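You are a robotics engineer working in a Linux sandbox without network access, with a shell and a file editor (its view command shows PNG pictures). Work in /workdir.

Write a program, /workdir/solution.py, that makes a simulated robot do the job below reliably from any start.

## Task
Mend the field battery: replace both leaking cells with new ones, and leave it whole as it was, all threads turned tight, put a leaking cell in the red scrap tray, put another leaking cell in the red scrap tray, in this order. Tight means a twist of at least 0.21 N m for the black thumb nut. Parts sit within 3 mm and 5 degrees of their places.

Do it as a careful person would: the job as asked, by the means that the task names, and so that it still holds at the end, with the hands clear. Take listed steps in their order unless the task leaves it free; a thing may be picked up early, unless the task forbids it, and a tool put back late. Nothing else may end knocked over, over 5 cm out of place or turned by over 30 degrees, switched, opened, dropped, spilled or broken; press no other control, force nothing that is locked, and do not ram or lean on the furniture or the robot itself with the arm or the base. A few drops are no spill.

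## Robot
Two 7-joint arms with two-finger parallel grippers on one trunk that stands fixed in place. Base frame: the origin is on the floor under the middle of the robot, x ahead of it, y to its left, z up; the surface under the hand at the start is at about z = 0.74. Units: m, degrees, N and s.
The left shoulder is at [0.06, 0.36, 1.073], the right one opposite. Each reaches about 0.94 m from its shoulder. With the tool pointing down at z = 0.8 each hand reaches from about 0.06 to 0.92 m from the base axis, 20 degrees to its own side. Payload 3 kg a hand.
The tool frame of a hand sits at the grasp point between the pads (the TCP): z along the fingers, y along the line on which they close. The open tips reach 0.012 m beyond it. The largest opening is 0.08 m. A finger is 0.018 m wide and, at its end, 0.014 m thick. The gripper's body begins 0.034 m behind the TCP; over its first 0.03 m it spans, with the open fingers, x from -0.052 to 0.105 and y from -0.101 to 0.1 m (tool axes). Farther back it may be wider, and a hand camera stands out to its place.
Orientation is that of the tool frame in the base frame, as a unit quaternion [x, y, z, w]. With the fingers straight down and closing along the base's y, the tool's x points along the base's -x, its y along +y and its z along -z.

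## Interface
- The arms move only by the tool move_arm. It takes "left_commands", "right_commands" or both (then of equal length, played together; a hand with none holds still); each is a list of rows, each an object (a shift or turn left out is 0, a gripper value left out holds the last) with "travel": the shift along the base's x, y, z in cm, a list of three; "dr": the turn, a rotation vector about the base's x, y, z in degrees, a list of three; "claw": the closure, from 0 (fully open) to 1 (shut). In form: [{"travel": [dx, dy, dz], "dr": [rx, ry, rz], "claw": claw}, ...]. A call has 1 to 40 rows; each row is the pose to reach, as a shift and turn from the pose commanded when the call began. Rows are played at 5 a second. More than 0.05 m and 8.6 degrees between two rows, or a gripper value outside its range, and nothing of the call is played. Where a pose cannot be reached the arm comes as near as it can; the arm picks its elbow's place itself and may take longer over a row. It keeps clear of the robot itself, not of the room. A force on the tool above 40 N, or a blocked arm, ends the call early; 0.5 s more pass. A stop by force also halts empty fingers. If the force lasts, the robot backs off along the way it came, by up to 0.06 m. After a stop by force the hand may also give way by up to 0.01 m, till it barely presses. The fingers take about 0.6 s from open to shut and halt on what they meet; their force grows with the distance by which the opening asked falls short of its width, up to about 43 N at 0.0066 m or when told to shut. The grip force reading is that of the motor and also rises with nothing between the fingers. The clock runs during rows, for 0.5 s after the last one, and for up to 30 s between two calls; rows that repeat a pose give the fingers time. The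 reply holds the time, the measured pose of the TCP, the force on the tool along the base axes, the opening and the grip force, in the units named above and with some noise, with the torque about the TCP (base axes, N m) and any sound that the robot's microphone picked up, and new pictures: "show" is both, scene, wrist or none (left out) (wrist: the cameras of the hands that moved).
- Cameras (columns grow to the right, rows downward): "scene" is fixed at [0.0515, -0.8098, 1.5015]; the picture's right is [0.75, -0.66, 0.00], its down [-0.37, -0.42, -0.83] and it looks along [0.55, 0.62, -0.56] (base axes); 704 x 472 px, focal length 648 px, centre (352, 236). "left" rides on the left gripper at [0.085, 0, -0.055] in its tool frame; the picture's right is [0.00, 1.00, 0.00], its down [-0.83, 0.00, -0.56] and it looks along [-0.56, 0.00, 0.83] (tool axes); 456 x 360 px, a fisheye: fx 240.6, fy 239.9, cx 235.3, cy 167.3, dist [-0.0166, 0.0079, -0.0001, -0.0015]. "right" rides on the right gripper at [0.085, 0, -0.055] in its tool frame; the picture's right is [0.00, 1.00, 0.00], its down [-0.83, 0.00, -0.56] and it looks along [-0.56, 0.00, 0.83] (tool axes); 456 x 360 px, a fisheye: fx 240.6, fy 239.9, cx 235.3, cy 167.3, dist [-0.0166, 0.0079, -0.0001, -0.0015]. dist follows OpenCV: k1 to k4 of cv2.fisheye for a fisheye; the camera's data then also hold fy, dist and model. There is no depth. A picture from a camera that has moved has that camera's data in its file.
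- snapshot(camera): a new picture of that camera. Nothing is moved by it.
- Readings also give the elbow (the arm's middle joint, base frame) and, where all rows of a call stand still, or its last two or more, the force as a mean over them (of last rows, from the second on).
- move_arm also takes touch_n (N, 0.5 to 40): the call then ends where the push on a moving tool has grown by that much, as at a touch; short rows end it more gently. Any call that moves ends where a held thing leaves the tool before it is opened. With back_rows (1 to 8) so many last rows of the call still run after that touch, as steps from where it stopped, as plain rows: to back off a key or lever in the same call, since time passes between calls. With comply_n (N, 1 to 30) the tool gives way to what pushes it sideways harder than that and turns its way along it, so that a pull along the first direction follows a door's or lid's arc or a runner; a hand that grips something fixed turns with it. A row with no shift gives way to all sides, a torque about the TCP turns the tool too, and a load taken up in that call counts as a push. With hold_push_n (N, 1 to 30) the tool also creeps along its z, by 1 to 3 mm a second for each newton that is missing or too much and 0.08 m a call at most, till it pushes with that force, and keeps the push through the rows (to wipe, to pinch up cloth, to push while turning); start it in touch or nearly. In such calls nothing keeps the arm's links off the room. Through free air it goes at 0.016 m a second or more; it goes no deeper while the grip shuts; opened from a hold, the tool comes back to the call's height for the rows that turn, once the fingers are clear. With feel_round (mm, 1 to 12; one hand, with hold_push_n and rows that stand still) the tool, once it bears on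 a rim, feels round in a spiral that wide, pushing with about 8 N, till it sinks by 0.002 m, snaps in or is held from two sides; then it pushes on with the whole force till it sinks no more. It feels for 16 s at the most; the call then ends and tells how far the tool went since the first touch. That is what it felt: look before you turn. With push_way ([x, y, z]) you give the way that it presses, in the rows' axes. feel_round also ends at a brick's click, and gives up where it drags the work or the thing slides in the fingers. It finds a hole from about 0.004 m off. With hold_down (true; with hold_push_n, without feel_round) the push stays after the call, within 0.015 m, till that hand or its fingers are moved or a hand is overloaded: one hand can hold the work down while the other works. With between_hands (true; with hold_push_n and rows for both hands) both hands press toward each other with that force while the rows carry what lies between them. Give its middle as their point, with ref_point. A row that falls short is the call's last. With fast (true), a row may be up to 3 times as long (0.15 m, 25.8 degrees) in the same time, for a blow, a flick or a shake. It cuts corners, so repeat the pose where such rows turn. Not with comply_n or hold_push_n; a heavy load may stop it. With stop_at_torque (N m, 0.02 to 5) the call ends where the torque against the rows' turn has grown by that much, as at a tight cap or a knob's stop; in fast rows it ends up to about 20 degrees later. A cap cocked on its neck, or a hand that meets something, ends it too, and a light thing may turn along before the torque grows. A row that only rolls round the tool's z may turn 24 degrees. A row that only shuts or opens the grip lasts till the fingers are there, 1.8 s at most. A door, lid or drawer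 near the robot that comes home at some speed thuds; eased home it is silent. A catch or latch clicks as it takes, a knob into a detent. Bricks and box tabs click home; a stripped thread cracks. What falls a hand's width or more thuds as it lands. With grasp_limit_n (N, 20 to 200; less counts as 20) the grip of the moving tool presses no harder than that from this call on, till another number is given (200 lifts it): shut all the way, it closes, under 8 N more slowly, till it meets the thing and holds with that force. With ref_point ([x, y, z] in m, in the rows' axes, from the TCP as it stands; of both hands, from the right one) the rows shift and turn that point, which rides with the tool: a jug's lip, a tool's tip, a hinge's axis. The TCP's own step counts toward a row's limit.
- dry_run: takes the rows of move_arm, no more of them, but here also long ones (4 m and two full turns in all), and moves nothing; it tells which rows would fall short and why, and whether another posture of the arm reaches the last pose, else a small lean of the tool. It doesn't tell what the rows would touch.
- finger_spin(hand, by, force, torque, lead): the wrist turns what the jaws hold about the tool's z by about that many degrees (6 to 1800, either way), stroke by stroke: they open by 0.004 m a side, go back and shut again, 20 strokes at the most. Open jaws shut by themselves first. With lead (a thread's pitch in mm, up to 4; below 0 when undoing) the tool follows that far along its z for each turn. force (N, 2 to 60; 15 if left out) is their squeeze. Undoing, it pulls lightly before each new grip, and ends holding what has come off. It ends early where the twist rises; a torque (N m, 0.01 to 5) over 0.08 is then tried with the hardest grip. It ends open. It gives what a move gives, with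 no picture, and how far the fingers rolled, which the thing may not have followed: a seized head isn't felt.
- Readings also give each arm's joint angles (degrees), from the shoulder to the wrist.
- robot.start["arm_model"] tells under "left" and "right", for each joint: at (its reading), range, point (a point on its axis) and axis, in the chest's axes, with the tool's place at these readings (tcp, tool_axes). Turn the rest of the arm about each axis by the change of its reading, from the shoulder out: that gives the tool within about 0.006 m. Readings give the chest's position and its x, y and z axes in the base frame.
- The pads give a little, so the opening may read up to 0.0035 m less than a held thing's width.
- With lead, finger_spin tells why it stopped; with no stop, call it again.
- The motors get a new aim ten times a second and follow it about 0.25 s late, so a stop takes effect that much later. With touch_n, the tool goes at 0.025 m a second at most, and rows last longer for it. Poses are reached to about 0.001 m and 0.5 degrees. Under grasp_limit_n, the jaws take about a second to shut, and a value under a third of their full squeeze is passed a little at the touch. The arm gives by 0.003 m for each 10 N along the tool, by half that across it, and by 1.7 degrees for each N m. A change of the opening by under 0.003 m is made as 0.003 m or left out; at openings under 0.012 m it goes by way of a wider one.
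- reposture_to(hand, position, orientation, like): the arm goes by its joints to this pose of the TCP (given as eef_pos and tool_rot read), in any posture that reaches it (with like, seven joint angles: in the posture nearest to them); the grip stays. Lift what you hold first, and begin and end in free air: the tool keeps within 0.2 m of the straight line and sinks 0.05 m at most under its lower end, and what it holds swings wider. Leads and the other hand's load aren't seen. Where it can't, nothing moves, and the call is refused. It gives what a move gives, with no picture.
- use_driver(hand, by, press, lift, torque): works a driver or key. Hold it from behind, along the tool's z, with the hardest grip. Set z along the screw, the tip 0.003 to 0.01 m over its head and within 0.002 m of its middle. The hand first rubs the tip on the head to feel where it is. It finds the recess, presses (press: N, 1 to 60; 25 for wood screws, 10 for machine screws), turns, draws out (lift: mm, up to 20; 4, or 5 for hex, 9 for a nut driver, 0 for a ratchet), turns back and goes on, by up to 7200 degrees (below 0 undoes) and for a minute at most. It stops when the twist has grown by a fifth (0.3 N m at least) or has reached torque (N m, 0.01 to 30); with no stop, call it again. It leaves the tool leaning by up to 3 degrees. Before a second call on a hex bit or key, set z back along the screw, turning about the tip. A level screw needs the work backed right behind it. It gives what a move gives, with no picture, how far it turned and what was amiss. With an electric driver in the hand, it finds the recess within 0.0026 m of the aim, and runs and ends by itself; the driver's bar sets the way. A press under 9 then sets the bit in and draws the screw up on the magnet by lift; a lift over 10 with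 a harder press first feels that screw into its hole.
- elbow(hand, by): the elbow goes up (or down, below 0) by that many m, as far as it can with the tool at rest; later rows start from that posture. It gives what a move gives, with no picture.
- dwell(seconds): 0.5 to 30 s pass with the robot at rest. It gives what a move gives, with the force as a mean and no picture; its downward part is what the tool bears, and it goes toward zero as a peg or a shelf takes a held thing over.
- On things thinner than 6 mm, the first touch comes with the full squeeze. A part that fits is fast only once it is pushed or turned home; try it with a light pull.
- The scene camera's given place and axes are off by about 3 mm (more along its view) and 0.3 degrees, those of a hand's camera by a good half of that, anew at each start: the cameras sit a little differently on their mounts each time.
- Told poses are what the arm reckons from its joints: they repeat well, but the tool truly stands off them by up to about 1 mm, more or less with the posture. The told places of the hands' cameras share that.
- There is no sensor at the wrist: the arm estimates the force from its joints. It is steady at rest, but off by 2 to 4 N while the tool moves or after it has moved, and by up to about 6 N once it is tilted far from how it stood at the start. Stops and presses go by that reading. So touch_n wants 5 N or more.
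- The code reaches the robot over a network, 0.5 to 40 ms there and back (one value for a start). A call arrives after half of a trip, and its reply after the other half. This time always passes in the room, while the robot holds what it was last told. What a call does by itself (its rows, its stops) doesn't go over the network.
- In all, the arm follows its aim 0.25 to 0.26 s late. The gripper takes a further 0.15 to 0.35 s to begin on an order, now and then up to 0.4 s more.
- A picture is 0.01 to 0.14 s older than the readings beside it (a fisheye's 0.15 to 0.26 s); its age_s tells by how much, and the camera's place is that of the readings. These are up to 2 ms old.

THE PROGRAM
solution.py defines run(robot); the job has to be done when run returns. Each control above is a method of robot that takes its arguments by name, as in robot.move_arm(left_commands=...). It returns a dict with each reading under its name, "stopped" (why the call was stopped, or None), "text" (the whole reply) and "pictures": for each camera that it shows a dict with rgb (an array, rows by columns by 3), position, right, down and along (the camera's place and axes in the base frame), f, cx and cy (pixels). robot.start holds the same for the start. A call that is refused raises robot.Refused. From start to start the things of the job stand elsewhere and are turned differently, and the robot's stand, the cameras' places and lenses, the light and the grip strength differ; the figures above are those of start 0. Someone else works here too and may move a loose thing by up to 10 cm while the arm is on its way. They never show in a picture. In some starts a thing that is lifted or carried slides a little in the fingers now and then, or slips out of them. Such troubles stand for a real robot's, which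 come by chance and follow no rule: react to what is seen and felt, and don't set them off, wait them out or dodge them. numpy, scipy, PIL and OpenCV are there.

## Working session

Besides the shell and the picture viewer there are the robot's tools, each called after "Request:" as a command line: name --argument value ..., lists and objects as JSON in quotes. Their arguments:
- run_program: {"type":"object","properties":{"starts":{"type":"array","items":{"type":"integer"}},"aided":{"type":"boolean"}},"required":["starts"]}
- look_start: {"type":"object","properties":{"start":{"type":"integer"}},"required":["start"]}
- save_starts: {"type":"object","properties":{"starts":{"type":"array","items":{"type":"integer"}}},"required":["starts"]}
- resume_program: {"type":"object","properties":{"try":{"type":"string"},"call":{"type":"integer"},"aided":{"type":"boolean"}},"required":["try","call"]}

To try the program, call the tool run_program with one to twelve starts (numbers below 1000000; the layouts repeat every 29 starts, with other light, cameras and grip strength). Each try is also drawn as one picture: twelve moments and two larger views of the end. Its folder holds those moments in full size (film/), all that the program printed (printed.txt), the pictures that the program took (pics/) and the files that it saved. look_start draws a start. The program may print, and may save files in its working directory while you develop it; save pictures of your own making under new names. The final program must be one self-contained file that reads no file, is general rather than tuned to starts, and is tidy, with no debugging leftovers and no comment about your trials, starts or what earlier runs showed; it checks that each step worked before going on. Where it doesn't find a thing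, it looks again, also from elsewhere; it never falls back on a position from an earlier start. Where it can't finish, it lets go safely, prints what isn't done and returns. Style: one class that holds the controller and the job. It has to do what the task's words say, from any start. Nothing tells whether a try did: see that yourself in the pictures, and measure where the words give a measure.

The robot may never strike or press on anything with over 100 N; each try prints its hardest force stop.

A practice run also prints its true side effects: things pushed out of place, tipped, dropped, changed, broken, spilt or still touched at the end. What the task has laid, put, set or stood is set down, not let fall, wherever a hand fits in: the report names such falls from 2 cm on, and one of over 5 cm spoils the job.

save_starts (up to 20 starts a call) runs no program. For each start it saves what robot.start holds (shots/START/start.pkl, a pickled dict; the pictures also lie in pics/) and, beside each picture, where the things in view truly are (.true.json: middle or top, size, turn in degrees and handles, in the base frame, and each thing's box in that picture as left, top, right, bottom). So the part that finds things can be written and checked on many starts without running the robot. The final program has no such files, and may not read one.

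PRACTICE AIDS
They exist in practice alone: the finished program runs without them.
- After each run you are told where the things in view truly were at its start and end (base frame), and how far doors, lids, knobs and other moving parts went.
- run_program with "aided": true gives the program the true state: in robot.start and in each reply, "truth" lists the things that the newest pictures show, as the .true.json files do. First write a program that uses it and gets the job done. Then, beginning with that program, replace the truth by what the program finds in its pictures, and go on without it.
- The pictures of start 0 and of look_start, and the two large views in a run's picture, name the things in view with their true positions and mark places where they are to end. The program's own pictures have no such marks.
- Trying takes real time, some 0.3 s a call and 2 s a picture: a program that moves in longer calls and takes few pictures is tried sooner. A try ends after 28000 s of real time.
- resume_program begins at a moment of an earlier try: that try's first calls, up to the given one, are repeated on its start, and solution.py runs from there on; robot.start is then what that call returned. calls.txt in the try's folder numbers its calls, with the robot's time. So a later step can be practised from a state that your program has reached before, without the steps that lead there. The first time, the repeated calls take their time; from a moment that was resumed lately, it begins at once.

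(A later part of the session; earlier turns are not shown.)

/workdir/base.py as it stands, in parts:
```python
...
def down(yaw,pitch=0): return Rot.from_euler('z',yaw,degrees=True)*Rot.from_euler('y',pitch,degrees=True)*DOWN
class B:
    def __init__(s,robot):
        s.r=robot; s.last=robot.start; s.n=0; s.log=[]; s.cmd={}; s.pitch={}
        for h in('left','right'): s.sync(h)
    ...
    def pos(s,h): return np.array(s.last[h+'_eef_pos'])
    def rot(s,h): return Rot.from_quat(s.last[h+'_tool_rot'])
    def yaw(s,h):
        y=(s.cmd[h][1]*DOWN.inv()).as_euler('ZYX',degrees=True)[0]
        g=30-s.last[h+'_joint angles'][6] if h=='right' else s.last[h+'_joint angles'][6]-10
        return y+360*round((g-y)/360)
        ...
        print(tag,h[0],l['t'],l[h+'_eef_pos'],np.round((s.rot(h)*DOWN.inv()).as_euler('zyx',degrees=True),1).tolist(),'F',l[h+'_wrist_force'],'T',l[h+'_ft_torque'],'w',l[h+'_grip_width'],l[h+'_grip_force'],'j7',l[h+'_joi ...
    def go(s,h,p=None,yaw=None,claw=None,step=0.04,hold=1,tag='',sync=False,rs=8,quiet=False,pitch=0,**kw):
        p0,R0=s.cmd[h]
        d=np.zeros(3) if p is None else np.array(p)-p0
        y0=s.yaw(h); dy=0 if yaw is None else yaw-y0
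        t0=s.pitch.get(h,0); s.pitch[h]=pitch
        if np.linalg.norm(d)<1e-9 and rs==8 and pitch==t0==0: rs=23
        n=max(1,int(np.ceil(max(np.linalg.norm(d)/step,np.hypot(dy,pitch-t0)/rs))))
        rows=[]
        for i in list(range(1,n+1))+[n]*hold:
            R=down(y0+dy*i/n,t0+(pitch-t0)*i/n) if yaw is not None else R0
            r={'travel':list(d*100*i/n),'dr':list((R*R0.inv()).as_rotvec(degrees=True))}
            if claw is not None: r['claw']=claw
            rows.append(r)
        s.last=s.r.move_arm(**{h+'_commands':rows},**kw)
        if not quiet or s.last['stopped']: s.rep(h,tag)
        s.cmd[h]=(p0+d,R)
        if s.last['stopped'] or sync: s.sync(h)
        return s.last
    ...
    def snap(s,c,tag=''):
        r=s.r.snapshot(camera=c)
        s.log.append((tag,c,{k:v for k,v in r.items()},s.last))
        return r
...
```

```bash
cd /workdir
python3 - <<'E'
s=open('/workdir/base.py').read()
s=s.replace("rs=8,quiet=False,**kw):","rs=8,quiet=False,pitch=0,**kw):")
s=s.replace("if np.linalg.norm(d)<1e-9 and rs==8: rs=23","t0=s.pitch.get(h,0); s.pitch[h]=pitch\n        if np.linalg.norm(d)<1e-9 and rs==8 and pitch==t0==0: rs=23")
s=s.replace("abs(dy)/rs))))","np.hypot(dy,pitch-t0)/rs))))")
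s=s.replace("R=down(y0+dy*i/n) if","R=down(y0+dy*i/n,t0+(pitch-t0)*i/n) if")
s=s.replace("s.cmd={}","s.cmd={}; s.pitch={}")
s=s.replace("as_euler('zyx',degrees=True)[0]\n        g","as_euler('ZYX',degrees=True)[0]\n        g")
open('/workdir/base.py','w').write(s)
E
cat > exp1.py <<'E'
def run(robot):
    b=B(robot)
    try: body(b)
    finally:
        import json
        json.dump([(t,c,r.get('truth'),{k:v for k,v in l.items() if k not in('pictures','truth','arm_model','text')}) for t,c,r,l in b.log],open('log.json','w'))
def body(b):
    K={}
    def see(h,tag):
        r=b.snap(h,tag)
        return r['truth']
    T=[]
    for h,sg in(('left',1),('right',-1)):
        b.go(h,[0.50,sg*0.22,1.08],0,pitch=20,quiet=True,hold=2)
    for h in('left','right'): T+=see(h,'survey')
    T+=b.r.start['truth']
    c=np.array([t for t in T if t['name']=='clamp bar'][0]['centre'])
    cell=np.array([t for t in T if t['name']=='blue dry cell' and t['foot_top_z'][0]<0.742][0]['centre'])
    b.go('right',[0.42,-0.42,1.0],0,quiet=True)
    for h,sg in(('left',1),('right',-1)):
        for p,yaw in(([0.0,sg*0.03,0.93],0),([0.035,sg*0.10,0.875],0),([0.0,sg*0.09,0.885],-sg*90),([0,sg*0.06,0.885],-sg*180)):
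            b.go(h,[c[0]+p[0],c[1]+p[1],p[2]],yaw,quiet=True,hold=2); see(h,'cal')
        b.go(h,yaw=0,quiet=True,hold=0)
        if h=='left': b.go(h,[0.42,0.42,1.0],0,quiet=True)
    h='right'
    for k in range(3):
        b.go(h,[cell[0],cell[1],0.87],0,claw=0.3,quiet=True,hold=2)
        t=[t for t in see(h,'hover') if t['name']=='blue dry cell' and t['foot_top_z'][0]<0.742]
        if not t: t=[t for t in see('scene','hover')+see('left','hover') if t['name']=='blue dry cell' and t['foot_top_z'][0]<0.742]
        n=np.array(t[0]['centre']); d=np.linalg.norm(n-cell); cell=n
        if d<0.003: break
        print('moved',round(d,3),b.last['t'])
    near=cell[0]>c[0] and abs(cell[1]-c[1])<0.22
    yaw=45 if near and cell[1]<c[1] else -45 if near else 0
    b.go(h,[cell[0],cell[1],0.87],yaw,quiet=True)
    b.go(h,[cell[0],cell[1],0.793],yaw,step=0.005,touch_n=8,quiet=True)
    def held(tag):
        t=[t for t in see(h,tag) if t['name']=='blue dry cell']
        if not t: print(tag,'unseen',b.last[h+'_grip_width']); return
        t=min(t,key=lambda t:np.linalg.norm(t['centre']-b.pos(h)))
        print(tag,b.last['t'],np.round(b.rot(h).inv().apply(t['centre']-b.pos(h))*1000).tolist(),t['tilt'],b.last[h+'_grip_width'],b.last[h+'_grip_force'],end=' | ')
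    b.go(h,claw=1,hold=0,quiet=True); held('grip')
    for i,p in enumerate(([cell[0],cell[1],0.83],[cell[0],cell[1],0.91],[c[0]-0.27,c[1],0.91],[c[0]-0.27,c[1]-0.25,0.91],[c[0]-0.1,c[1]-0.2,0.91],[c[0]-0.27,c[1]-0.05,0.91],[c[0]-0.27,c[1]-0.05,0.81])):
        b.go(h,p,yaw,quiet=True); held('c%d'%i)
    b.go(h,[c[0]-0.27,c[1]-0.05,0.78],yaw,step=0.004,touch_n=6,quiet=True); b.go(h,claw=0.3,hold=0,quiet=True)
    b.go(h,[c[0]-0.27,c[1]-0.05,0.87],yaw,quiet=True); see(h,'after')
E
cat base.py exp1.py > solution.py
```

```text
(no output)
```

Request:
run_program --starts '[0,1,3,4]' --aided true

```text
start 0: the program ran to its end; ended at 60 s after 48 calls; force stops 0; side effects: none; picture: runs/015_start0/film.png
truly, at the start (base frame, m): blue dry cell middle [0.685, 0.015, 0.778], turned -90.0 degrees; blue dry cell middle [0.685, -0.031, 0.778], turned -90.0 degrees; blue dry cell middle [0.593, -0.238, 0.77], turned 37.0 degrees; blue dry cell middle [0.781, -0.253, 0.776], turned -74.0 degrees; blue dry cell middle [0.685, -0.169, 0.778], turned -90.0 degrees; blue dry cell middle [0.685, -0.215, 0.778], turned -90.0 degrees; yellow cell link middle [0.685, -0.008, 0.819], turned -90.0 degrees; yellow cell link middle [0.685, -0.1, 0.819], turned -90.0 degrees; yellow cell link middle [0.685, -0.192, 0.819], turned -90.0 degrees; clamp bar middle [0.685, -0.1, 0.82], turned -90.0 degrees; black thumb nut middle [0.685, 0.06, 0.833], turned -90.0 degrees; black thumb nut middle [0.685, -0.26, 0.833], turned -90.0 degrees; leaking cell middle [0.685, -0.077, 0.778], turned -90.0 degrees; leaking cell middle [0.685, -0.123, 0.778], turned -90.0 degrees; cells scrap top [0.665, 0.204, 0.744], turned -123.0 degrees; red scrap tray middle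 [0.665, 0.204, 0.76], turned -123.0 degrees
truly, at the end (base frame, m): blue dry cell middle [0.685, 0.015, 0.778], turned -90.0 degrees; blue dry cell middle [0.685, -0.031, 0.778], turned -90.0 degrees; blue dry cell middle [0.485, -0.373, 0.757], turned -16.0 degrees; blue dry cell middle [0.781, -0.253, 0.776], turned -74.0 degrees; blue dry cell middle [0.685, -0.169, 0.778], turned -90.0 degrees; blue dry cell middle [0.685, -0.215, 0.778], turned -90.0 degrees; yellow cell link middle [0.685, -0.008, 0.819], turned -90.0 degrees; yellow cell link middle [0.685, -0.1, 0.819], turned -90.0 degrees; yellow cell link middle [0.685, -0.192, 0.819], turned -90.0 degrees; clamp bar middle [0.685, -0.1, 0.82], turned -90.0 degrees; black thumb nut middle [0.685, 0.06, 0.833], turned -90.0 degrees; black thumb nut middle [0.685, -0.26, 0.833], turned -90.0 degrees; leaking cell middle [0.685, -0.077, 0.778], turned -90.0 degrees; leaking cell middle [0.685, -0.123, 0.778], turned -90.0 degrees; cells scrap top [0.665, 0.204, 0.744], turned -123.0 degrees; cell holder middle [0.685, -0.1, 0.789], turned -90.0 degrees
grip 43.9 [-1.0, -0.0, 22.0] 0 0.0328 43.2 | c0 44.9 [-1.0, 0.0, 22.0] 0 0.0328 42.7 | c1 46.3 [-0.0, -0.0, 23.0] 0 0.0328 43.1 | c2 48.3 [-1.0, -0.0, 23.0] 0 0.0328 42.6 | c3 50.4 [-0.0, 0.0, 23.0] 0 0.0328 42.8 |  r 51.9 [0.5542, -0.3086, 0.9095] [0.0, 0.3, -0.1] F [-1.3, -0.8, 0.2] T [0.13, -0.4, -0.1] w 0.0 33.0 j7 5.8 stopped in row 5 (right hand): the held thing ['heard: thud']
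c4 51.9 [68.0, -64.0, 153.0] 90 0.0 33.0 | c5 53.9 [-71.0, -223.0, 153.0] 90 0.0 33.0 | c6 55.3 [-70.0, -222.0, 53.0] 90 0.0 33.3 |

start 1: the program ran to its end; ended at 61 s after 48 calls; force stops 1, the hardest at 40 N; side effects: none; picture: runs/015_start1/film.png
truly, at the start (base frame, m): blue dry cell middle [0.585, 0.115, 0.778], turned -90.0 degrees; blue dry cell middle [0.585, 0.069, 0.778], turned -90.0 degrees; blue dry cell middle [0.591, -0.35, 0.77], turned -65.0 degrees; blue dry cell middle [0.511, -0.297, 0.776], turned -99.0 degrees; blue dry cell middle [0.585, -0.069, 0.778], turned -90.0 degrees; blue dry cell middle [0.585, -0.115, 0.778], turned -90.0 degrees; yellow cell link middle [0.585, 0.092, 0.819], turned -90.0 degrees; yellow cell link middle [0.585, 0.0, 0.819], turned -90.0 degrees; yellow cell link middle [0.585, -0.092, 0.819], turned -90.0 degrees; clamp bar middle [0.585, 0.0, 0.82], turned -90.0 degrees; black thumb nut middle [0.585, 0.16, 0.833], turned -90.0 degrees; black thumb nut middle [0.585, -0.16, 0.833], turned -90.0 degrees; leaking cell middle [0.585, 0.023, 0.778], turned -90.0 degrees; leaking cell middle [0.585, -0.023, 0.778], turned -90.0 degrees; cells scrap top [0.5, 0.282, 0.744], turned -123.0 degrees; red scrap tray middle [0.5, 0.282, 0.76], turned -123.0 degrees
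truly, at the end (base frame, m): blue dry cell middle [0.585, 0.115, 0.778], turned -90.0 degrees; blue dry cell middle [0.585, 0.069, 0.778], turned -90.0 degrees; blue dry cell middle [0.315, -0.05, 0.77], turned -65.0 degrees; blue dry cell middle [0.511, -0.297, 0.776], turned -99.0 degrees; blue dry cell middle [0.585, -0.069, 0.778], turned -90.0 degrees; blue dry cell middle [0.585, -0.115, 0.778], turned -90.0 degrees; yellow cell link middle [0.585, 0.092, 0.819], turned -90.0 degrees; yellow cell link middle [0.585, 0.0, 0.819], turned -90.0 degrees; yellow cell link middle [0.585, -0.092, 0.819], turned -90.0 degrees; clamp bar middle [0.585, 0.0, 0.82], turned -90.0 degrees; black thumb nut middle [0.585, 0.16, 0.833], turned -90.0 degrees; black thumb nut middle [0.585, -0.16, 0.833], turned -90.0 degrees; leaking cell middle [0.585, 0.023, 0.778], turned -90.0 degrees; leaking cell middle [0.585, -0.023, 0.778], turned -90.0 degrees; cells scrap top [0.5, 0.282, 0.744], turned -123.0 degrees; red scrap tray middle [0.5, 0.282, 0.76], turned -123.0 degrees
 r 43.8 [0.5903, -0.3505, 0.7934] [-0.2, -0.1, 0.1] F [0.1, -1.1, 1.8] T [0.04, -0.16, -0.15] w 0.0328 40.8 j7 3.1 stopped in row 1 (right hand): the force on t 
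grip 43.8 [0.0, 0.0, 22.0] 0 0.0328 40.8 | c0 44.7 [0.0, 0.0, 23.0] 0 0.0328 41.0 | c1 46.1 [-0.0, -0.0, 23.0] 0 0.0328 40.4 | c2 49.3 [0.0, 0.0, 23.0] 0 0.0326 40.4 | c3 51.9 [1.0, 0.0, 23.0] 0 0.0326 40.5 | c4 53.7 [0.0, 0.0, 23.0] 0 0.0326 40.4 | c5 55.7 [-0.0, -0.0, 23.0] 0 0.0324 40.0 | c6 57.1 [0.0, 0.0, 23.0] 0 0.0324 40.5 |  r 59.0 [0.3155, -0.0496, 0.7933] [-0.1, -0.1, -0.0] F [0.1, -1.8, 3.3] T [0.02, 0.01, -0.08] w 0.0324 40.2 j7 7.6 stopped in row 6 (right hand): the force on t

start 3: the program ran to its end; ended at 59 s after 48 calls; force stops 0; side effects: none; picture: runs/015_start3/film.png
truly, at the start (base frame, m): blue dry cell middle [0.635, 0.115, 0.778], turned -90.0 degrees; blue dry cell middle [0.635, 0.069, 0.778], turned -90.0 degrees; blue dry cell middle [0.733, -0.036, 0.77], turned -55.0 degrees; blue dry cell middle [0.48, -0.173, 0.776], turned -59.0 degrees; blue dry cell middle [0.635, -0.069, 0.778], turned -90.0 degrees; blue dry cell middle [0.635, -0.115, 0.778], turned -90.0 degrees; yellow cell link middle [0.635, 0.092, 0.819], turned -90.0 degrees; yellow cell link middle [0.635, 0.0, 0.819], turned -90.0 degrees; yellow cell link middle [0.635, -0.092, 0.819], turned -90.0 degrees; clamp bar middle [0.635, 0.0, 0.82], turned -90.0 degrees; black thumb nut middle [0.635, 0.16, 0.833], turned -90.0 degrees; black thumb nut middle [0.635, -0.16, 0.833], turned -90.0 degrees; leaking cell middle [0.635, 0.023, 0.778], turned -90.0 degrees; leaking cell middle [0.635, -0.023, 0.778], turned -90.0 degrees; cells scrap top [0.508, 0.181, 0.744], turned -116.0 degrees; spare cell block middle [0.496, -0.2, 0.755], turned -59.0 degrees
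truly, at the end (base frame, m): blue dry cell middle [0.635, 0.115, 0.778], turned -90.0 degrees; blue dry cell middle [0.635, 0.069, 0.778], turned -90.0 degrees; blue dry cell middle [0.365, -0.051, 0.77], turned -56.0 degrees; blue dry cell middle [0.48, -0.173, 0.776], turned -59.0 degrees; blue dry cell middle [0.635, -0.069, 0.778], turned -90.0 degrees; blue dry cell middle [0.635, -0.115, 0.778], turned -90.0 degrees; yellow cell link middle [0.635, 0.092, 0.819], turned -90.0 degrees; yellow cell link middle [0.635, 0.0, 0.819], turned -90.0 degrees; yellow cell link middle [0.635, -0.092, 0.819], turned -90.0 degrees; clamp bar middle [0.635, 0.0, 0.82], turned -90.0 degrees; black thumb nut middle [0.635, 0.16, 0.833], turned -90.0 degrees; black thumb nut middle [0.635, -0.16, 0.833], turned -90.0 degrees; leaking cell middle [0.635, 0.023, 0.778], turned -90.0 degrees; leaking cell middle [0.635, -0.023, 0.778], turned -90.0 degrees; cells scrap top [0.508, 0.181, 0.744], turned -116.0 degrees; spare cell block middle [0.496, -0.2, 0.755], turned -59.0 degrees
grip 42.8 [-0.0, 0.0, 22.0] 0 0.032 45.4 | c0 43.8 [-0.0, 0.0, 22.0] 0 0.032 45.3 | c1 45.1 [-0.0, 1.0, 22.0] 0 0.032 45.2 | c2 47.9 [0.0, -1.0, 27.0] 0 0.032 45.1 | c3 50.1 [-0.0, -0.0, 27.0] 0 0.032 45.0 | c4 51.8 [-0.0, 0.0, 26.0] 0 0.032 44.9 | c5 53.8 [-0.0, 0.0, 27.0] 0 0.032 44.8 | c6 55.1 [0.0, -0.0, 30.0] 0 0.0318 45.5 |  r 56.6 [0.365, -0.0506, 0.8009] [45.0, 0.0, -0.0] F [-0.8, -1.6, 2.0] T [0.06, -0.05, 0.07] w 0.0318 45.2 j7 13.2 stopped in row 4 (right hand): the force on t

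start 4: the program ran to its end; ended at 59 s after 48 calls; force stops 0; side effects: none; picture: runs/015_start4/film.png
truly, at the start (base frame, m): blue dry cell middle [0.585, 0.165, 0.778], turned -90.0 degrees; blue dry cell middle [0.585, 0.119, 0.778], turned -90.0 degrees; blue dry cell middle [0.627, -0.263, 0.77], turned 161.0 degrees; blue dry cell middle [0.486, -0.156, 0.776], turned -106.0 degrees; blue dry cell middle [0.585, -0.019, 0.778], turned -90.0 degrees; blue dry cell middle [0.585, -0.065, 0.778], turned -90.0 degrees; yellow cell link middle [0.585, 0.142, 0.819], turned -90.0 degrees; yellow cell link middle [0.585, 0.05, 0.819], turned -90.0 degrees; yellow cell link middle [0.585, -0.042, 0.819], turned -90.0 degrees; clamp bar middle [0.585, 0.05, 0.82], turned -90.0 degrees; black thumb nut middle [0.585, 0.21, 0.833], turned -90.0 degrees; black thumb nut middle [0.585, -0.11, 0.833], turned -90.0 degrees; leaking cell middle [0.585, 0.073, 0.778], turned -90.0 degrees; leaking cell middle [0.585, 0.027, 0.778], turned -90.0 degrees; cells scrap top [0.552, 0.383, 0.744], turned -87.0 degrees; red scrap tray middle [0.552, 0.383, 0.76], turned -87.0 degrees
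truly, at the end (base frame, m): blue dry cell middle [0.585, 0.165, 0.778], turned -90.0 degrees; blue dry cell middle [0.585, 0.119, 0.778], turned -90.0 degrees; blue dry cell middle [0.315, 0.0, 0.77], turned 161.0 degrees; blue dry cell middle [0.486, -0.156, 0.776], turned -106.0 degrees; blue dry cell middle [0.585, -0.019, 0.778], turned -90.0 degrees; blue dry cell middle [0.585, -0.065, 0.778], turned -90.0 degrees; yellow cell link middle [0.585, 0.142, 0.819], turned -90.0 degrees; yellow cell link middle [0.585, 0.05, 0.819], turned -90.0 degrees; yellow cell link middle [0.585, -0.042, 0.819], turned -90.0 degrees; clamp bar middle [0.585, 0.05, 0.82], turned -90.0 degrees; black thumb nut middle [0.585, 0.21, 0.833], turned -90.0 degrees; black thumb nut middle [0.585, -0.11, 0.833], turned -90.0 degrees; leaking cell middle [0.585, 0.073, 0.778], turned -90.0 degrees; leaking cell middle [0.585, 0.027, 0.778], turned -90.0 degrees; cells scrap top [0.552, 0.383, 0.744], turned -87.0 degrees; spare cell block middle [0.478, -0.187, 0.755], turned -106.0 degrees
grip 42.8 [0.0, 0.0, 22.0] 0 0.0323 37.9 | c0 43.7 [0.0, 0.0, 23.0] 0 0.0323 37.9 | c1 45.0 [-0.0, 0.0, 23.0] 0 0.0323 38.0 | c2 48.1 [-0.0, -0.0, 23.0] 0 0.0323 38.1 | c3 50.2 [0.0, -0.0, 23.0] 0 0.0323 38.1 | c4 51.9 [0.0, 0.0, 22.0] 0 0.0323 38.0 | c5 53.8 [0.0, -0.0, 23.0] 0 0.0323 38.4 | c6 55.2 [-0.0, 0.0, 23.0] 0 0.0323 37.7 |  r 57.0 [0.3152, 0.0001, 0.7934] [0.2, -0.1, 0.0] F [-1.2, 0.0, 1.8] T [0.0, -0.08, -0.17] w 0.0323 37.9 j7 68.5 stopped in row 6 (right hand): the force on t
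```

Request:
run_program --starts '[5,6,7,8,9,10,11,12]' --aided true

```text
start 5: the program ran to its end; ended at 62 s after 48 calls; force stops 0; side effects: none; picture: runs/016_start5/film.png
truly, at the start (base frame, m): blue dry cell middle [0.685, 0.065, 0.778], turned -90.0 degrees; blue dry cell middle [0.685, 0.019, 0.778], turned -90.0 degrees; blue dry cell middle [0.681, -0.495, 0.77], turned 7.0 degrees; blue dry cell middle [0.779, -0.195, 0.776], turned -101.0 degrees; blue dry cell middle [0.685, -0.119, 0.778], turned -90.0 degrees; blue dry cell middle [0.685, -0.165, 0.778], turned -90.0 degrees; yellow cell link middle [0.685, 0.042, 0.819], turned -90.0 degrees; yellow cell link middle [0.685, -0.05, 0.819], turned -90.0 degrees; yellow cell link middle [0.685, -0.142, 0.819], turned -90.0 degrees; clamp bar middle [0.685, -0.05, 0.82], turned -90.0 degrees; black thumb nut middle [0.685, 0.11, 0.833], turned -90.0 degrees; black thumb nut middle [0.685, -0.21, 0.833], turned -90.0 degrees; leaking cell middle [0.685, -0.027, 0.778], turned -90.0 degrees; leaking cell middle [0.685, -0.073, 0.778], turned -90.0 degrees; cells scrap top [0.558, 0.237, 0.744], turned -82.0 degrees; red scrap tray middle [0.558, 0.237, 0.76], turned -82.0 degrees
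truly, at the end (base frame, m): blue dry cell middle [0.685, 0.065, 0.778], turned -90.0 degrees; blue dry cell middle [0.685, 0.019, 0.778], turned -90.0 degrees; blue dry cell middle [0.415, -0.1, 0.77], turned 8.0 degrees; blue dry cell middle [0.779, -0.195, 0.776], turned -101.0 degrees; blue dry cell middle [0.685, -0.119, 0.778], turned -90.0 degrees; blue dry cell middle [0.685, -0.165, 0.778], turned -90.0 degrees; yellow cell link middle [0.685, 0.042, 0.819], turned -90.0 degrees; yellow cell link middle [0.685, -0.05, 0.819], turned -90.0 degrees; yellow cell link middle [0.685, -0.142, 0.819], turned -90.0 degrees; clamp bar middle [0.685, -0.05, 0.82], turned -90.0 degrees; black thumb nut middle [0.685, 0.11, 0.833], turned -90.0 degrees; black thumb nut middle [0.685, -0.21, 0.833], turned -90.0 degrees; leaking cell middle [0.685, -0.027, 0.778], turned -90.0 degrees; leaking cell middle [0.685, -0.073, 0.778], turned -90.0 degrees; cells scrap top [0.558, 0.237, 0.744], turned -82.0 degrees; cell holder middle [0.685, -0.05, 0.789], turned -90.0 degrees
grip 44.8 [0.0, -0.0, 22.0] 0 0.0321 40.5 | c0 45.7 [-0.0, 0.0, 23.0] 0 0.0321 40.4 | c1 47.1 [-0.0, 0.0, 22.0] 0 0.0321 40.1 | c2 50.5 [0.0, 0.0, 23.0] 0 0.0321 39.7 | c3 52.8 [0.0, -0.0, 22.0] 0 0.0321 40.0 | c4 54.5 [0.0, 0.0, 23.0] 0 0.0321 40.4 | c5 56.5 [1.0, 0.0, 23.0] 0 0.0321 39.8 | c6 57.8 [-0.0, -0.0, 23.0] 0 0.0321 40.1 |  r 59.6 [0.4153, -0.1004, 0.7931] [-0.0, 0.1, 0.1] F [-0.9, -1.7, -0.7] T [0.11, -0.13, -0.02] w 0.0321 40.5 j7 46.4 stopped in row 6 (right hand): the force on t

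start 6: the program ran to its end; ended at 60 s after 48 calls; force stops 0; side effects: none; picture: runs/016_start6/film.png
truly, at the start (base frame, m): blue dry cell middle [0.585, 0.165, 0.778], turned -90.0 degrees; blue dry cell middle [0.585, 0.119, 0.778], turned -90.0 degrees; blue dry cell middle [0.617, -0.321, 0.77], turned -89.0 degrees; blue dry cell middle [0.538, -0.208, 0.776], turned -114.0 degrees; blue dry cell middle [0.585, -0.019, 0.778], turned -90.0 degrees; blue dry cell middle [0.585, -0.065, 0.778], turned -90.0 degrees; yellow cell link middle [0.585, 0.142, 0.819], turned -90.0 degrees; yellow cell link middle [0.585, 0.05, 0.819], turned -90.0 degrees; yellow cell link middle [0.585, -0.042, 0.819], turned -90.0 degrees; clamp bar middle [0.585, 0.05, 0.82], turned -90.0 degrees; black thumb nut middle [0.585, 0.21, 0.833], turned -90.0 degrees; black thumb nut middle [0.585, -0.11, 0.833], turned -90.0 degrees; leaking cell middle [0.585, 0.073, 0.778], turned -90.0 degrees; leaking cell middle [0.585, 0.027, 0.778], turned -90.0 degrees; cells scrap top [0.547, 0.334, 0.744], turned 17.0 degrees; cell holder middle [0.585, 0.05, 0.789], turned -90.0 degrees
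truly, at the end (base frame, m): blue dry cell middle [0.585, 0.165, 0.778], turned -90.0 degrees; blue dry cell middle [0.585, 0.119, 0.778], turned -90.0 degrees; blue dry cell middle [0.315, 0.001, 0.77], turned -83.0 degrees; blue dry cell middle [0.538, -0.208, 0.776], turned -114.0 degrees; blue dry cell middle [0.585, -0.019, 0.778], turned -90.0 degrees; blue dry cell middle [0.585, -0.065, 0.778], turned -90.0 degrees; yellow cell link middle [0.585, 0.142, 0.819], turned -90.0 degrees; yellow cell link middle [0.585, 0.05, 0.819], turned -90.0 degrees; yellow cell link middle [0.585, -0.042, 0.819], turned -90.0 degrees; clamp bar middle [0.585, 0.05, 0.82], turned -90.0 degrees; black thumb nut middle [0.585, 0.21, 0.833], turned -90.0 degrees; black thumb nut middle [0.585, -0.11, 0.833], turned -90.0 degrees; leaking cell middle [0.585, 0.073, 0.778], turned -90.0 degrees; leaking cell middle [0.585, 0.027, 0.778], turned -90.0 degrees; cells scrap top [0.547, 0.334, 0.744], turned 17.0 degrees; red scrap tray middle [0.547, 0.334, 0.76], turned 17.0 degrees
grip 43.0 [0.0, 0.0, 22.0] 0 0.0325 34.6 | c0 44.0 [0.0, 1.0, 23.0] 0 0.0325 34.7 | c1 45.3 [-0.0, 1.0, 22.0] 0 0.0325 35.0 | c2 48.5 [0.0, 0.0, 22.0] 0 0.0325 35.1 | c3 50.7 [0.0, 1.0, 23.0] 0 0.0325 35.2 | c4 52.4 [1.0, 1.0, 22.0] 0 0.0325 35.1 | c5 54.4 [0.0, 1.0, 23.0] 0 0.0325 35.0 | c6 55.8 [0.0, 1.0, 22.0] 0 0.0325 34.4 |  r 57.7 [0.315, 0.0001, 0.7932] [-0.2, 0.2, 0.0] F [-0.9, 1.9, -1.2] T [-0.11, -0.16, -0.01] w 0.0323 35.1 j7 52.0 stopped in row 7 (right hand): the force on t

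start 7: the program ran to its end; ended at 58 s after 48 calls; force stops 0; side effects: none; picture: runs/016_start7/film.png
truly, at the start (base frame, m): blue dry cell middle [0.635, 0.065, 0.778], turned -90.0 degrees; blue dry cell middle [0.635, 0.019, 0.778], turned -90.0 degrees; blue dry cell middle [0.467, -0.303, 0.77], turned -91.0 degrees; blue dry cell middle [0.744, -0.337, 0.776], turned -68.0 degrees; blue dry cell middle [0.635, -0.119, 0.778], turned -90.0 degrees; blue dry cell middle [0.635, -0.165, 0.778], turned -90.0 degrees; yellow cell link middle [0.635, 0.042, 0.819], turned -90.0 degrees; yellow cell link middle [0.635, -0.05, 0.819], turned -90.0 degrees; yellow cell link middle [0.635, -0.142, 0.819], turned -90.0 degrees; clamp bar middle [0.635, -0.05, 0.82], turned -90.0 degrees; black thumb nut middle [0.635, 0.11, 0.833], turned -90.0 degrees; black thumb nut middle [0.635, -0.21, 0.833], turned -90.0 degrees; leaking cell middle [0.635, -0.027, 0.778], turned -90.0 degrees; leaking cell middle [0.635, -0.073, 0.778], turned -90.0 degrees; cells scrap top [0.668, 0.286, 0.744], turned -84.0 degrees; red scrap tray middle [0.668, 0.286, 0.76], turned -84.0 degrees
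truly, at the end (base frame, m): blue dry cell middle [0.635, 0.065, 0.778], turned -90.0 degrees; blue dry cell middle [0.635, 0.019, 0.778], turned -90.0 degrees; blue dry cell middle [0.365, -0.1, 0.77], turned -95.0 degrees; blue dry cell middle [0.635, -0.119, 0.778], turned -90.0 degrees; blue dry cell middle [0.635, -0.165, 0.778], turned -90.0 degrees; yellow cell link middle [0.635, 0.042, 0.819], turned -90.0 degrees; yellow cell link middle [0.635, -0.05, 0.819], turned -90.0 degrees; yellow cell link middle [0.635, -0.142, 0.819], turned -90.0 degrees; clamp bar middle [0.635, -0.05, 0.82], turned -90.0 degrees; black thumb nut middle [0.635, 0.11, 0.833], turned -90.0 degrees; black thumb nut middle [0.635, -0.21, 0.833], turned -90.0 degrees; leaking cell middle [0.635, -0.027, 0.778], turned -90.0 degrees; leaking cell middle [0.635, -0.073, 0.778], turned -90.0 degrees; cells scrap top [0.668, 0.286, 0.744], turned -84.0 degrees; cell holder middle [0.635, -0.05, 0.789], turned -90.0 degrees; red scrap tray middle [0.668, 0.286, 0.76], turned -84.0 degrees
grip 43.1 [-0.0, -1.0, 22.0] 0 0.0325 35.6 | c0 44.0 [-1.0, -0.0, 22.0] 0 0.0325 35.2 | c1 45.3 [-1.0, 0.0, 22.0] 0 0.0325 35.3 | c2 47.4 [-0.0, -0.0, 23.0] 0 0.0325 35.2 | c3 49.5 [-1.0, -0.0, 23.0] 0 0.0325 34.6 | c4 51.2 [-1.0, -0.0, 23.0] 0 0.0325 35.0 | c5 53.2 [-1.0, 1.0, 23.0] 0 0.0325 35.0 | c6 54.5 [-1.0, 0.0, 23.0] 0 0.0325 34.9 |  r 56.3 [0.3647, -0.1004, 0.7936] [0.0, 0.0, -0.1] F [-0.8, 0.0, -0.4] T [0.14, -0.02, 0.15] w 0.0325 34.8 j7 54.3 stopped in row 6 (right hand): the force on t

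start 8: the program ran to its end; ended at 60 s after 48 calls; force stops 0; side effects: none; picture: runs/016_start8/film.png
truly, at the start (base frame, m): blue dry cell middle [0.685, 0.115, 0.778], turned -90.0 degrees; blue dry cell middle [0.685, 0.069, 0.778], turned -90.0 degrees; blue dry cell middle [0.789, -0.229, 0.77], turned -92.0 degrees; blue dry cell middle [0.631, -0.26, 0.776], turned -119.0 degrees; blue dry cell middle [0.685, -0.069, 0.778], turned -90.0 degrees; blue dry cell middle [0.685, -0.115, 0.778], turned -90.0 degrees; yellow cell link middle [0.685, 0.092, 0.819], turned -90.0 degrees; yellow cell link middle [0.685, 0.0, 0.819], turned -90.0 degrees; yellow cell link middle [0.685, -0.092, 0.819], turned -90.0 degrees; clamp bar middle [0.685, 0.0, 0.82], turned -90.0 degrees; black thumb nut middle [0.685, 0.16, 0.833], turned -90.0 degrees; black thumb nut middle [0.685, -0.16, 0.833], turned -90.0 degrees; leaking cell middle [0.685, 0.023, 0.778], turned -90.0 degrees; leaking cell middle [0.685, -0.023, 0.778], turned -90.0 degrees; cells scrap top [0.597, 0.307, 0.744], turned -65.0 degrees; red scrap tray middle [0.597, 0.307, 0.76], turned -65.0 degrees
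truly, at the end (base frame, m): blue dry cell middle [0.685, 0.115, 0.778], turned -90.0 degrees; blue dry cell middle [0.685, 0.069, 0.778], turned -90.0 degrees; blue dry cell middle [0.415, -0.05, 0.77], turned -92.0 degrees; blue dry cell middle [0.631, -0.26, 0.776], turned -119.0 degrees; blue dry cell middle [0.685, -0.069, 0.778], turned -90.0 degrees; blue dry cell middle [0.685, -0.115, 0.778], turned -90.0 degrees; yellow cell link middle [0.685, 0.092, 0.819], turned -90.0 degrees; yellow cell link middle [0.685, 0.0, 0.819], turned -90.0 degrees; yellow cell link middle [0.685, -0.092, 0.819], turned -90.0 degrees; clamp bar middle [0.685, 0.0, 0.82], turned -90.0 degrees; black thumb nut middle [0.685, 0.16, 0.833], turned -90.0 degrees; black thumb nut middle [0.685, -0.16, 0.833], turned -90.0 degrees; leaking cell middle [0.685, 0.023, 0.778], turned -90.0 degrees; leaking cell middle [0.685, -0.023, 0.778], turned -90.0 degrees; cells scrap top [0.597, 0.307, 0.744], turned -65.0 degrees; cell holder middle [0.685, 0.0, 0.789], turned -90.0 degrees
grip 43.2 [0.0, 1.0, 22.0] 0 0.0331 43.8 | c0 44.1 [0.0, 0.0, 22.0] 0 0.0331 44.2 | c1 45.4 [0.0, 0.0, 22.0] 0 0.0331 43.8 | c2 48.4 [1.0, -0.0, 22.0] 0 0.0331 43.5 | c3 50.6 [1.0, 0.0, 22.0] 0 0.0331 43.4 | c4 52.3 [0.0, 0.0, 22.0] 0 0.0331 44.1 | c5 54.3 [1.0, 0.0, 22.0] 0 0.0331 43.5 | c6 55.6 [1.0, 0.0, 22.0] 0 0.0331 43.6 |  r 57.5 [0.4151, -0.0498, 0.7926] [-0.0, -0.1, -0.1] F [0.9, -0.6, -0.7] T [-0.06, 0.07, -0.06] w 0.0331 43.6 j7 49.6 stopped in row 7 (right hand): the force on t

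start 9: the program ran to its end; ended at 61 s after 48 calls; force stops 0; side effects: none; picture: runs/016_start9/film.png
truly, at the start (base frame, m): blue dry cell middle [0.585, 0.115, 0.778], turned -90.0 degrees; blue dry cell middle [0.585, 0.069, 0.778], turned -90.0 degrees; blue dry cell middle [0.716, -0.344, 0.77], turned 138.0 degrees; blue dry cell middle [0.688, -0.192, 0.776], turned -107.0 degrees; blue dry cell middle [0.585, -0.069, 0.778], turned -90.0 degrees; blue dry cell middle [0.585, -0.115, 0.778], turned -90.0 degrees; yellow cell link middle [0.585, 0.092, 0.819], turned -90.0 degrees; yellow cell link middle [0.585, 0.0, 0.819], turned -90.0 degrees; yellow cell link middle [0.585, -0.092, 0.819], turned -90.0 degrees; clamp bar middle [0.585, 0.0, 0.82], turned -90.0 degrees; black thumb nut middle [0.585, 0.16, 0.833], turned -90.0 degrees; black thumb nut middle [0.585, -0.16, 0.833], turned -90.0 degrees; leaking cell middle [0.585, 0.023, 0.778], turned -90.0 degrees; leaking cell middle [0.585, -0.023, 0.778], turned -90.0 degrees; cells scrap top [0.71, 0.235, 0.744], turned -102.0 degrees; red scrap tray middle [0.71, 0.235, 0.76], turned -102.0 degrees
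truly, at the end (base frame, m): blue dry cell middle [0.585, 0.115, 0.778], turned -90.0 degrees; blue dry cell middle [0.585, 0.069, 0.778], turned -90.0 degrees; blue dry cell middle [0.316, -0.05, 0.77], turned 138.0 degrees; blue dry cell middle [0.688, -0.192, 0.776], turned -107.0 degrees; blue dry cell middle [0.585, -0.069, 0.778], turned -90.0 degrees; blue dry cell middle [0.585, -0.115, 0.778], turned -90.0 degrees; yellow cell link middle [0.585, 0.092, 0.819], turned -90.0 degrees; yellow cell link middle [0.585, 0.0, 0.819], turned -90.0 degrees; yellow cell link middle [0.585, -0.092, 0.819], turned -90.0 degrees; clamp bar middle [0.585, 0.0, 0.82], turned -90.0 degrees; black thumb nut middle [0.585, 0.16, 0.833], turned -90.0 degrees; black thumb nut middle [0.585, -0.16, 0.833], turned -90.0 degrees; leaking cell middle [0.585, 0.023, 0.778], turned -90.0 degrees; leaking cell middle [0.585, -0.023, 0.778], turned -90.0 degrees; cells scrap top [0.71, 0.235, 0.744], turned -102.0 degrees; cell holder middle [0.585, 0.0, 0.789], turned -90.0 degrees
grip 42.9 [-0.0, 0.0, 22.0] 0 0.033 40.0 | c0 43.8 [-1.0, -0.0, 22.0] 0 0.033 40.0 | c1 45.2 [-1.0, -0.0, 22.0] 0 0.033 40.0 | c2 48.7 [-1.0, 0.0, 22.0] 0 0.033 40.0 | c3 51.4 [-1.0, 0.0, 22.0] 0 0.033 40.3 | c4 53.2 [-0.0, -0.0, 22.0] 0 0.033 40.1 | c5 55.1 [-1.0, 0.0, 22.0] 0 0.033 40.2 | c6 56.5 [-1.0, 0.0, 22.0] 0 0.033 40.1 |  r 58.4 [0.3144, -0.0497, 0.7922] [0.1, 0.0, -0.0] F [0.7, -0.4, 0.9] T [0.12, 0.06, 0.02] w 0.033 40.3 j7 6.5 stopped in row 7 (right hand): the force on t

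start 10: the program ran to its end; ended at 60 s after 48 calls; force stops 0; side effects: none; picture: runs/016_start10/film.png
truly, at the start (base frame, m): blue dry cell middle [0.585, 0.115, 0.778], turned -90.0 degrees; blue dry cell middle [0.642, -0.245, 0.77], turned 51.0 degrees; blue dry cell middle [0.502, -0.235, 0.776], turned -87.0 degrees; yellow cell link middle [0.585, 0.092, 0.819], turned -90.0 degrees; yellow cell link middle [0.585, 0.0, 0.819], turned -90.0 degrees; yellow cell link middle [0.585, -0.092, 0.819], turned -90.0 degrees; clamp bar middle [0.585, 0.0, 0.82], turned -90.0 degrees; black thumb nut middle [0.585, 0.16, 0.833], turned -90.0 degrees; black thumb nut middle [0.585, -0.16, 0.833], turned -90.0 degrees; leaking cell middle [0.585, 0.023, 0.778], turned -90.0 degrees; cells scrap top [0.715, 0.246, 0.744], turned -113.0 degrees; spare cell block middle [0.503, -0.267, 0.755], turned -87.0 degrees; red scrap tray middle [0.715, 0.246, 0.76], turned -113.0 degrees; leaflet middle [0.887, -0.119, 0.873], turned -111.0 degrees; cell holder middle [0.585, 0.0, 0.789], turned -90.0 degrees
truly, at the end (base frame, m): blue dry cell middle [0.585, 0.115, 0.778], turned -90.0 degrees; blue dry cell middle [0.585, 0.069, 0.778], turned -90.0 degrees; blue dry cell middle [0.315, -0.05, 0.77], turned 52.0 degrees; blue dry cell middle [0.502, -0.235, 0.776], turned -87.0 degrees; blue dry cell middle [0.585, -0.069, 0.778], turned -90.0 degrees; blue dry cell middle [0.585, -0.115, 0.778], turned -90.0 degrees; yellow cell link middle [0.585, 0.092, 0.819], turned -90.0 degrees; yellow cell link middle [0.585, 0.0, 0.819], turned -90.0 degrees; yellow cell link middle [0.585, -0.092, 0.819], turned -90.0 degrees; clamp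 bar middle [0.585, 0.0, 0.82], turned -90.0 degrees; black thumb nut middle [0.585, 0.16, 0.833], turned -90.0 degrees; black thumb nut middle [0.585, -0.16, 0.833], turned -90.0 degrees; leaking cell middle [0.585, 0.023, 0.778], turned -90.0 degrees; leaking cell middle [0.585, -0.023, 0.778], turned -90.0 degrees; cells scrap top [0.715, 0.246, 0.744], turned -113.0 degrees; cell holder middle [0.585, 0.0, 0.789], turned -90.0 degrees
grip 42.7 [-0.0, 0.0, 22.0] 0 0.0328 40.4 | c0 43.7 [-1.0, -0.0, 22.0] 0 0.0328 41.1 | c1 45.0 [-0.0, 0.0, 22.0] 0 0.0328 41.4 | c2 48.0 [-0.0, 0.0, 22.0] 0 0.0328 41.0 | c3 50.6 [0.0, -0.0, 22.0] 0 0.0328 41.0 | c4 52.3 [-1.0, -0.0, 22.0] 0 0.0328 41.2 | c5 54.3 [0.0, 0.0, 22.0] 0 0.0328 41.1 | c6 55.6 [-1.0, 0.0, 22.0] 0 0.0328 41.2 |  r 57.5 [0.3148, -0.05, 0.7924] [0.0, 0.0, -0.0] F [1.5, -1.3, -0.4] T [0.13, 0.14, -0.07] w 0.0328 41.1 j7 6.4 stopped in row 6 (right hand): the force on t

start 11: the program ran to its end; ended at 61 s after 48 calls; force stops 0; side effects: none; picture: runs/016_start11/film.png
truly, at the start (base frame, m): blue dry cell middle [0.685, 0.065, 0.778], turned -90.0 degrees; blue dry cell middle [0.685, 0.019, 0.778], turned -90.0 degrees; blue dry cell middle [0.774, -0.191, 0.77], turned 28.0 degrees; blue dry cell middle [0.613, -0.311, 0.776], turned -117.0 degrees; blue dry cell middle [0.685, -0.119, 0.778], turned -90.0 degrees; blue dry cell middle [0.685, -0.165, 0.778], turned -90.0 degrees; yellow cell link middle [0.685, 0.042, 0.819], turned -90.0 degrees; yellow cell link middle [0.685, -0.05, 0.819], turned -90.0 degrees; yellow cell link middle [0.685, -0.142, 0.819], turned -90.0 degrees; clamp bar middle [0.685, -0.05, 0.82], turned -90.0 degrees; black thumb nut middle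 [0.685, 0.11, 0.833], turned -90.0 degrees; black thumb nut middle [0.685, -0.21, 0.833], turned -90.0 degrees; leaking cell middle [0.685, -0.027, 0.778], turned -90.0 degrees; leaking cell middle [0.685, -0.073, 0.778], turned -90.0 degrees; cells scrap top [0.563, 0.15, 0.744], turned -74.0 degrees; red scrap tray middle [0.563, 0.15, 0.76], turned -74.0 degrees
truly, at the end (base frame, m): blue dry cell middle [0.685, 0.065, 0.778], turned -90.0 degrees; blue dry cell middle [0.685, 0.019, 0.778], turned -90.0 degrees; blue dry cell middle [0.415, -0.099, 0.77], turned 32.0 degrees; blue dry cell middle [0.613, -0.311, 0.776], turned -117.0 degrees; blue dry cell middle [0.685, -0.119, 0.778], turned -90.0 degrees; blue dry cell middle [0.685, -0.165, 0.778], turned -90.0 degrees; yellow cell link middle [0.685, 0.042, 0.819], turned -90.0 degrees; yellow cell link middle [0.685, -0.05, 0.819], turned -90.0 degrees; yellow cell link middle [0.685, -0.142, 0.819], turned -90.0 degrees; clamp bar middle [0.685, -0.05, 0.82], turned -90.0 degrees; black thumb nut middle [0.685, 0.11, 0.833], turned -90.0 degrees; black thumb nut middle [0.685, -0.21, 0.833], turned -90.0 degrees; leaking cell middle [0.685, -0.027, 0.778], turned -90.0 degrees; leaking cell middle [0.685, -0.073, 0.778], turned -90.0 degrees; cells scrap top [0.563, 0.15, 0.744], turned -74.0 degrees; cell holder middle [0.685, -0.05, 0.789], turned -90.0 degrees
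grip 44.5 [-1.0, 0.0, 22.0] 0 0.0322 35.9 | c0 45.5 [-1.0, 0.0, 23.0] 0 0.0322 36.3 | c1 46.8 [-0.0, -1.0, 23.0] 0 0.0322 36.2 | c2 49.6 [-1.0, 0.0, 23.0] 0 0.0322 36.6 | c3 51.8 [-1.0, 0.0, 23.0] 0 0.0322 36.2 | c4 53.6 [-1.0, 0.0, 23.0] 0 0.0322 35.4 | c5 55.6 [-1.0, -0.0, 23.0] 0 0.0322 35.8 | c6 57.0 [-0.0, -0.0, 24.0] 0 0.0322 36.3 |  r 58.9 [0.4145, -0.0999, 0.7934] [45.0, -0.0, -0.1] F [0.0, -0.8, 4.3] T [0.04, 0.2, -0.06] w 0.0322 36.1 j7 5.4 stopped in row 7 (right hand): the force on t

start 12: the program ran to its end; ended at 59 s after 48 calls; force stops 0; side effects: none; picture: runs/016_start12/film.png
truly, at the start (base frame, m): blue dry cell middle [0.635, 0.115, 0.778], turned -90.0 degrees; blue dry cell middle [0.635, 0.069, 0.778], turned -90.0 degrees; blue dry cell middle [0.507, -0.171, 0.77], turned -25.0 degrees; blue dry cell middle [0.765, -0.155, 0.776], turned -101.0 degrees; blue dry cell middle [0.635, -0.069, 0.778], turned -90.0 degrees; blue dry cell middle [0.635, -0.115, 0.778], turned -90.0 degrees; yellow cell link middle [0.635, 0.092, 0.819], turned -90.0 degrees; yellow cell link middle [0.635, 0.0, 0.819], turned -90.0 degrees; yellow cell link middle [0.635, -0.092, 0.819], turned -90.0 degrees; clamp bar middle [0.635, 0.0, 0.82], turned -90.0 degrees; black thumb nut middle [0.635, 0.16, 0.833], turned -90.0 degrees; black thumb nut middle [0.635, -0.16, 0.833], turned -90.0 degrees; leaking cell middle [0.635, 0.023, 0.778], turned -90.0 degrees; leaking cell middle [0.635, -0.023, 0.778], turned -90.0 degrees; cells scrap top [0.695, 0.313, 0.744], turned -90.0 degrees; red scrap tray middle [0.695, 0.313, 0.76], turned -90.0 degrees
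truly, at the end (base frame, m): blue dry cell middle [0.635, 0.115, 0.778], turned -90.0 degrees; blue dry cell middle [0.635, 0.069, 0.778], turned -90.0 degrees; blue dry cell middle [0.365, -0.05, 0.77], turned -25.0 degrees; blue dry cell middle [0.765, -0.155, 0.776], turned -101.0 degrees; blue dry cell middle [0.635, -0.069, 0.778], turned -90.0 degrees; blue dry cell middle [0.635, -0.115, 0.778], turned -90.0 degrees; yellow cell link middle [0.635, 0.092, 0.819], turned -90.0 degrees; yellow cell link middle [0.635, 0.0, 0.819], turned -90.0 degrees; yellow cell link middle [0.635, -0.092, 0.819], turned -90.0 degrees; clamp bar middle [0.635, 0.0, 0.82], turned -90.0 degrees; black thumb nut middle [0.635, 0.16, 0.833], turned -90.0 degrees; black thumb nut middle [0.635, -0.16, 0.833], turned -90.0 degrees; leaking cell middle [0.635, 0.023, 0.778], turned -90.0 degrees; leaking cell middle [0.635, -0.023, 0.778], turned -90.0 degrees; cells scrap top [0.695, 0.313, 0.744], turned -90.0 degrees; cell holder middle [0.635, 0.0, 0.789], turned -90.0 degrees
grip 43.6 [0.0, 0.0, 22.0] 0 0.033 40.9 | c0 44.6 [0.0, -0.0, 23.0] 0 0.033 41.3 | c1 46.0 [-0.0, -0.0, 22.0] 0 0.033 40.7 | c2 47.9 [0.0, -0.0, 22.0] 0 0.033 40.5 | c3 50.1 [0.0, 0.0, 22.0] 0 0.033 41.0 | c4 51.9 [0.0, -0.0, 23.0] 0 0.033 40.8 | c5 53.9 [1.0, -0.0, 22.0] 0 0.033 40.5 | c6 55.2 [1.0, 0.0, 22.0] 0 0.033 40.7 |  r 57.1 [0.3648, -0.0502, 0.793] [-0.1, -0.2, 0.1] F [-0.2, -1.8, -0.3] T [0.25, -0.06, -0.06] w 0.033 41.2 j7 56.0 stopped in row 6 (right hand): the force on t
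```

```bash
cd /workdir; cat runs/015_start1/calls.txt | sed -n 28,34p
```

```text
28 42.5 s move_arm
29 43.8 s move_arm
30 43.8 s snapshot
31 44.7 s move_arm
32 44.8 s snapshot
33 46.1 s move_arm
34 46.2 s snapshot
```

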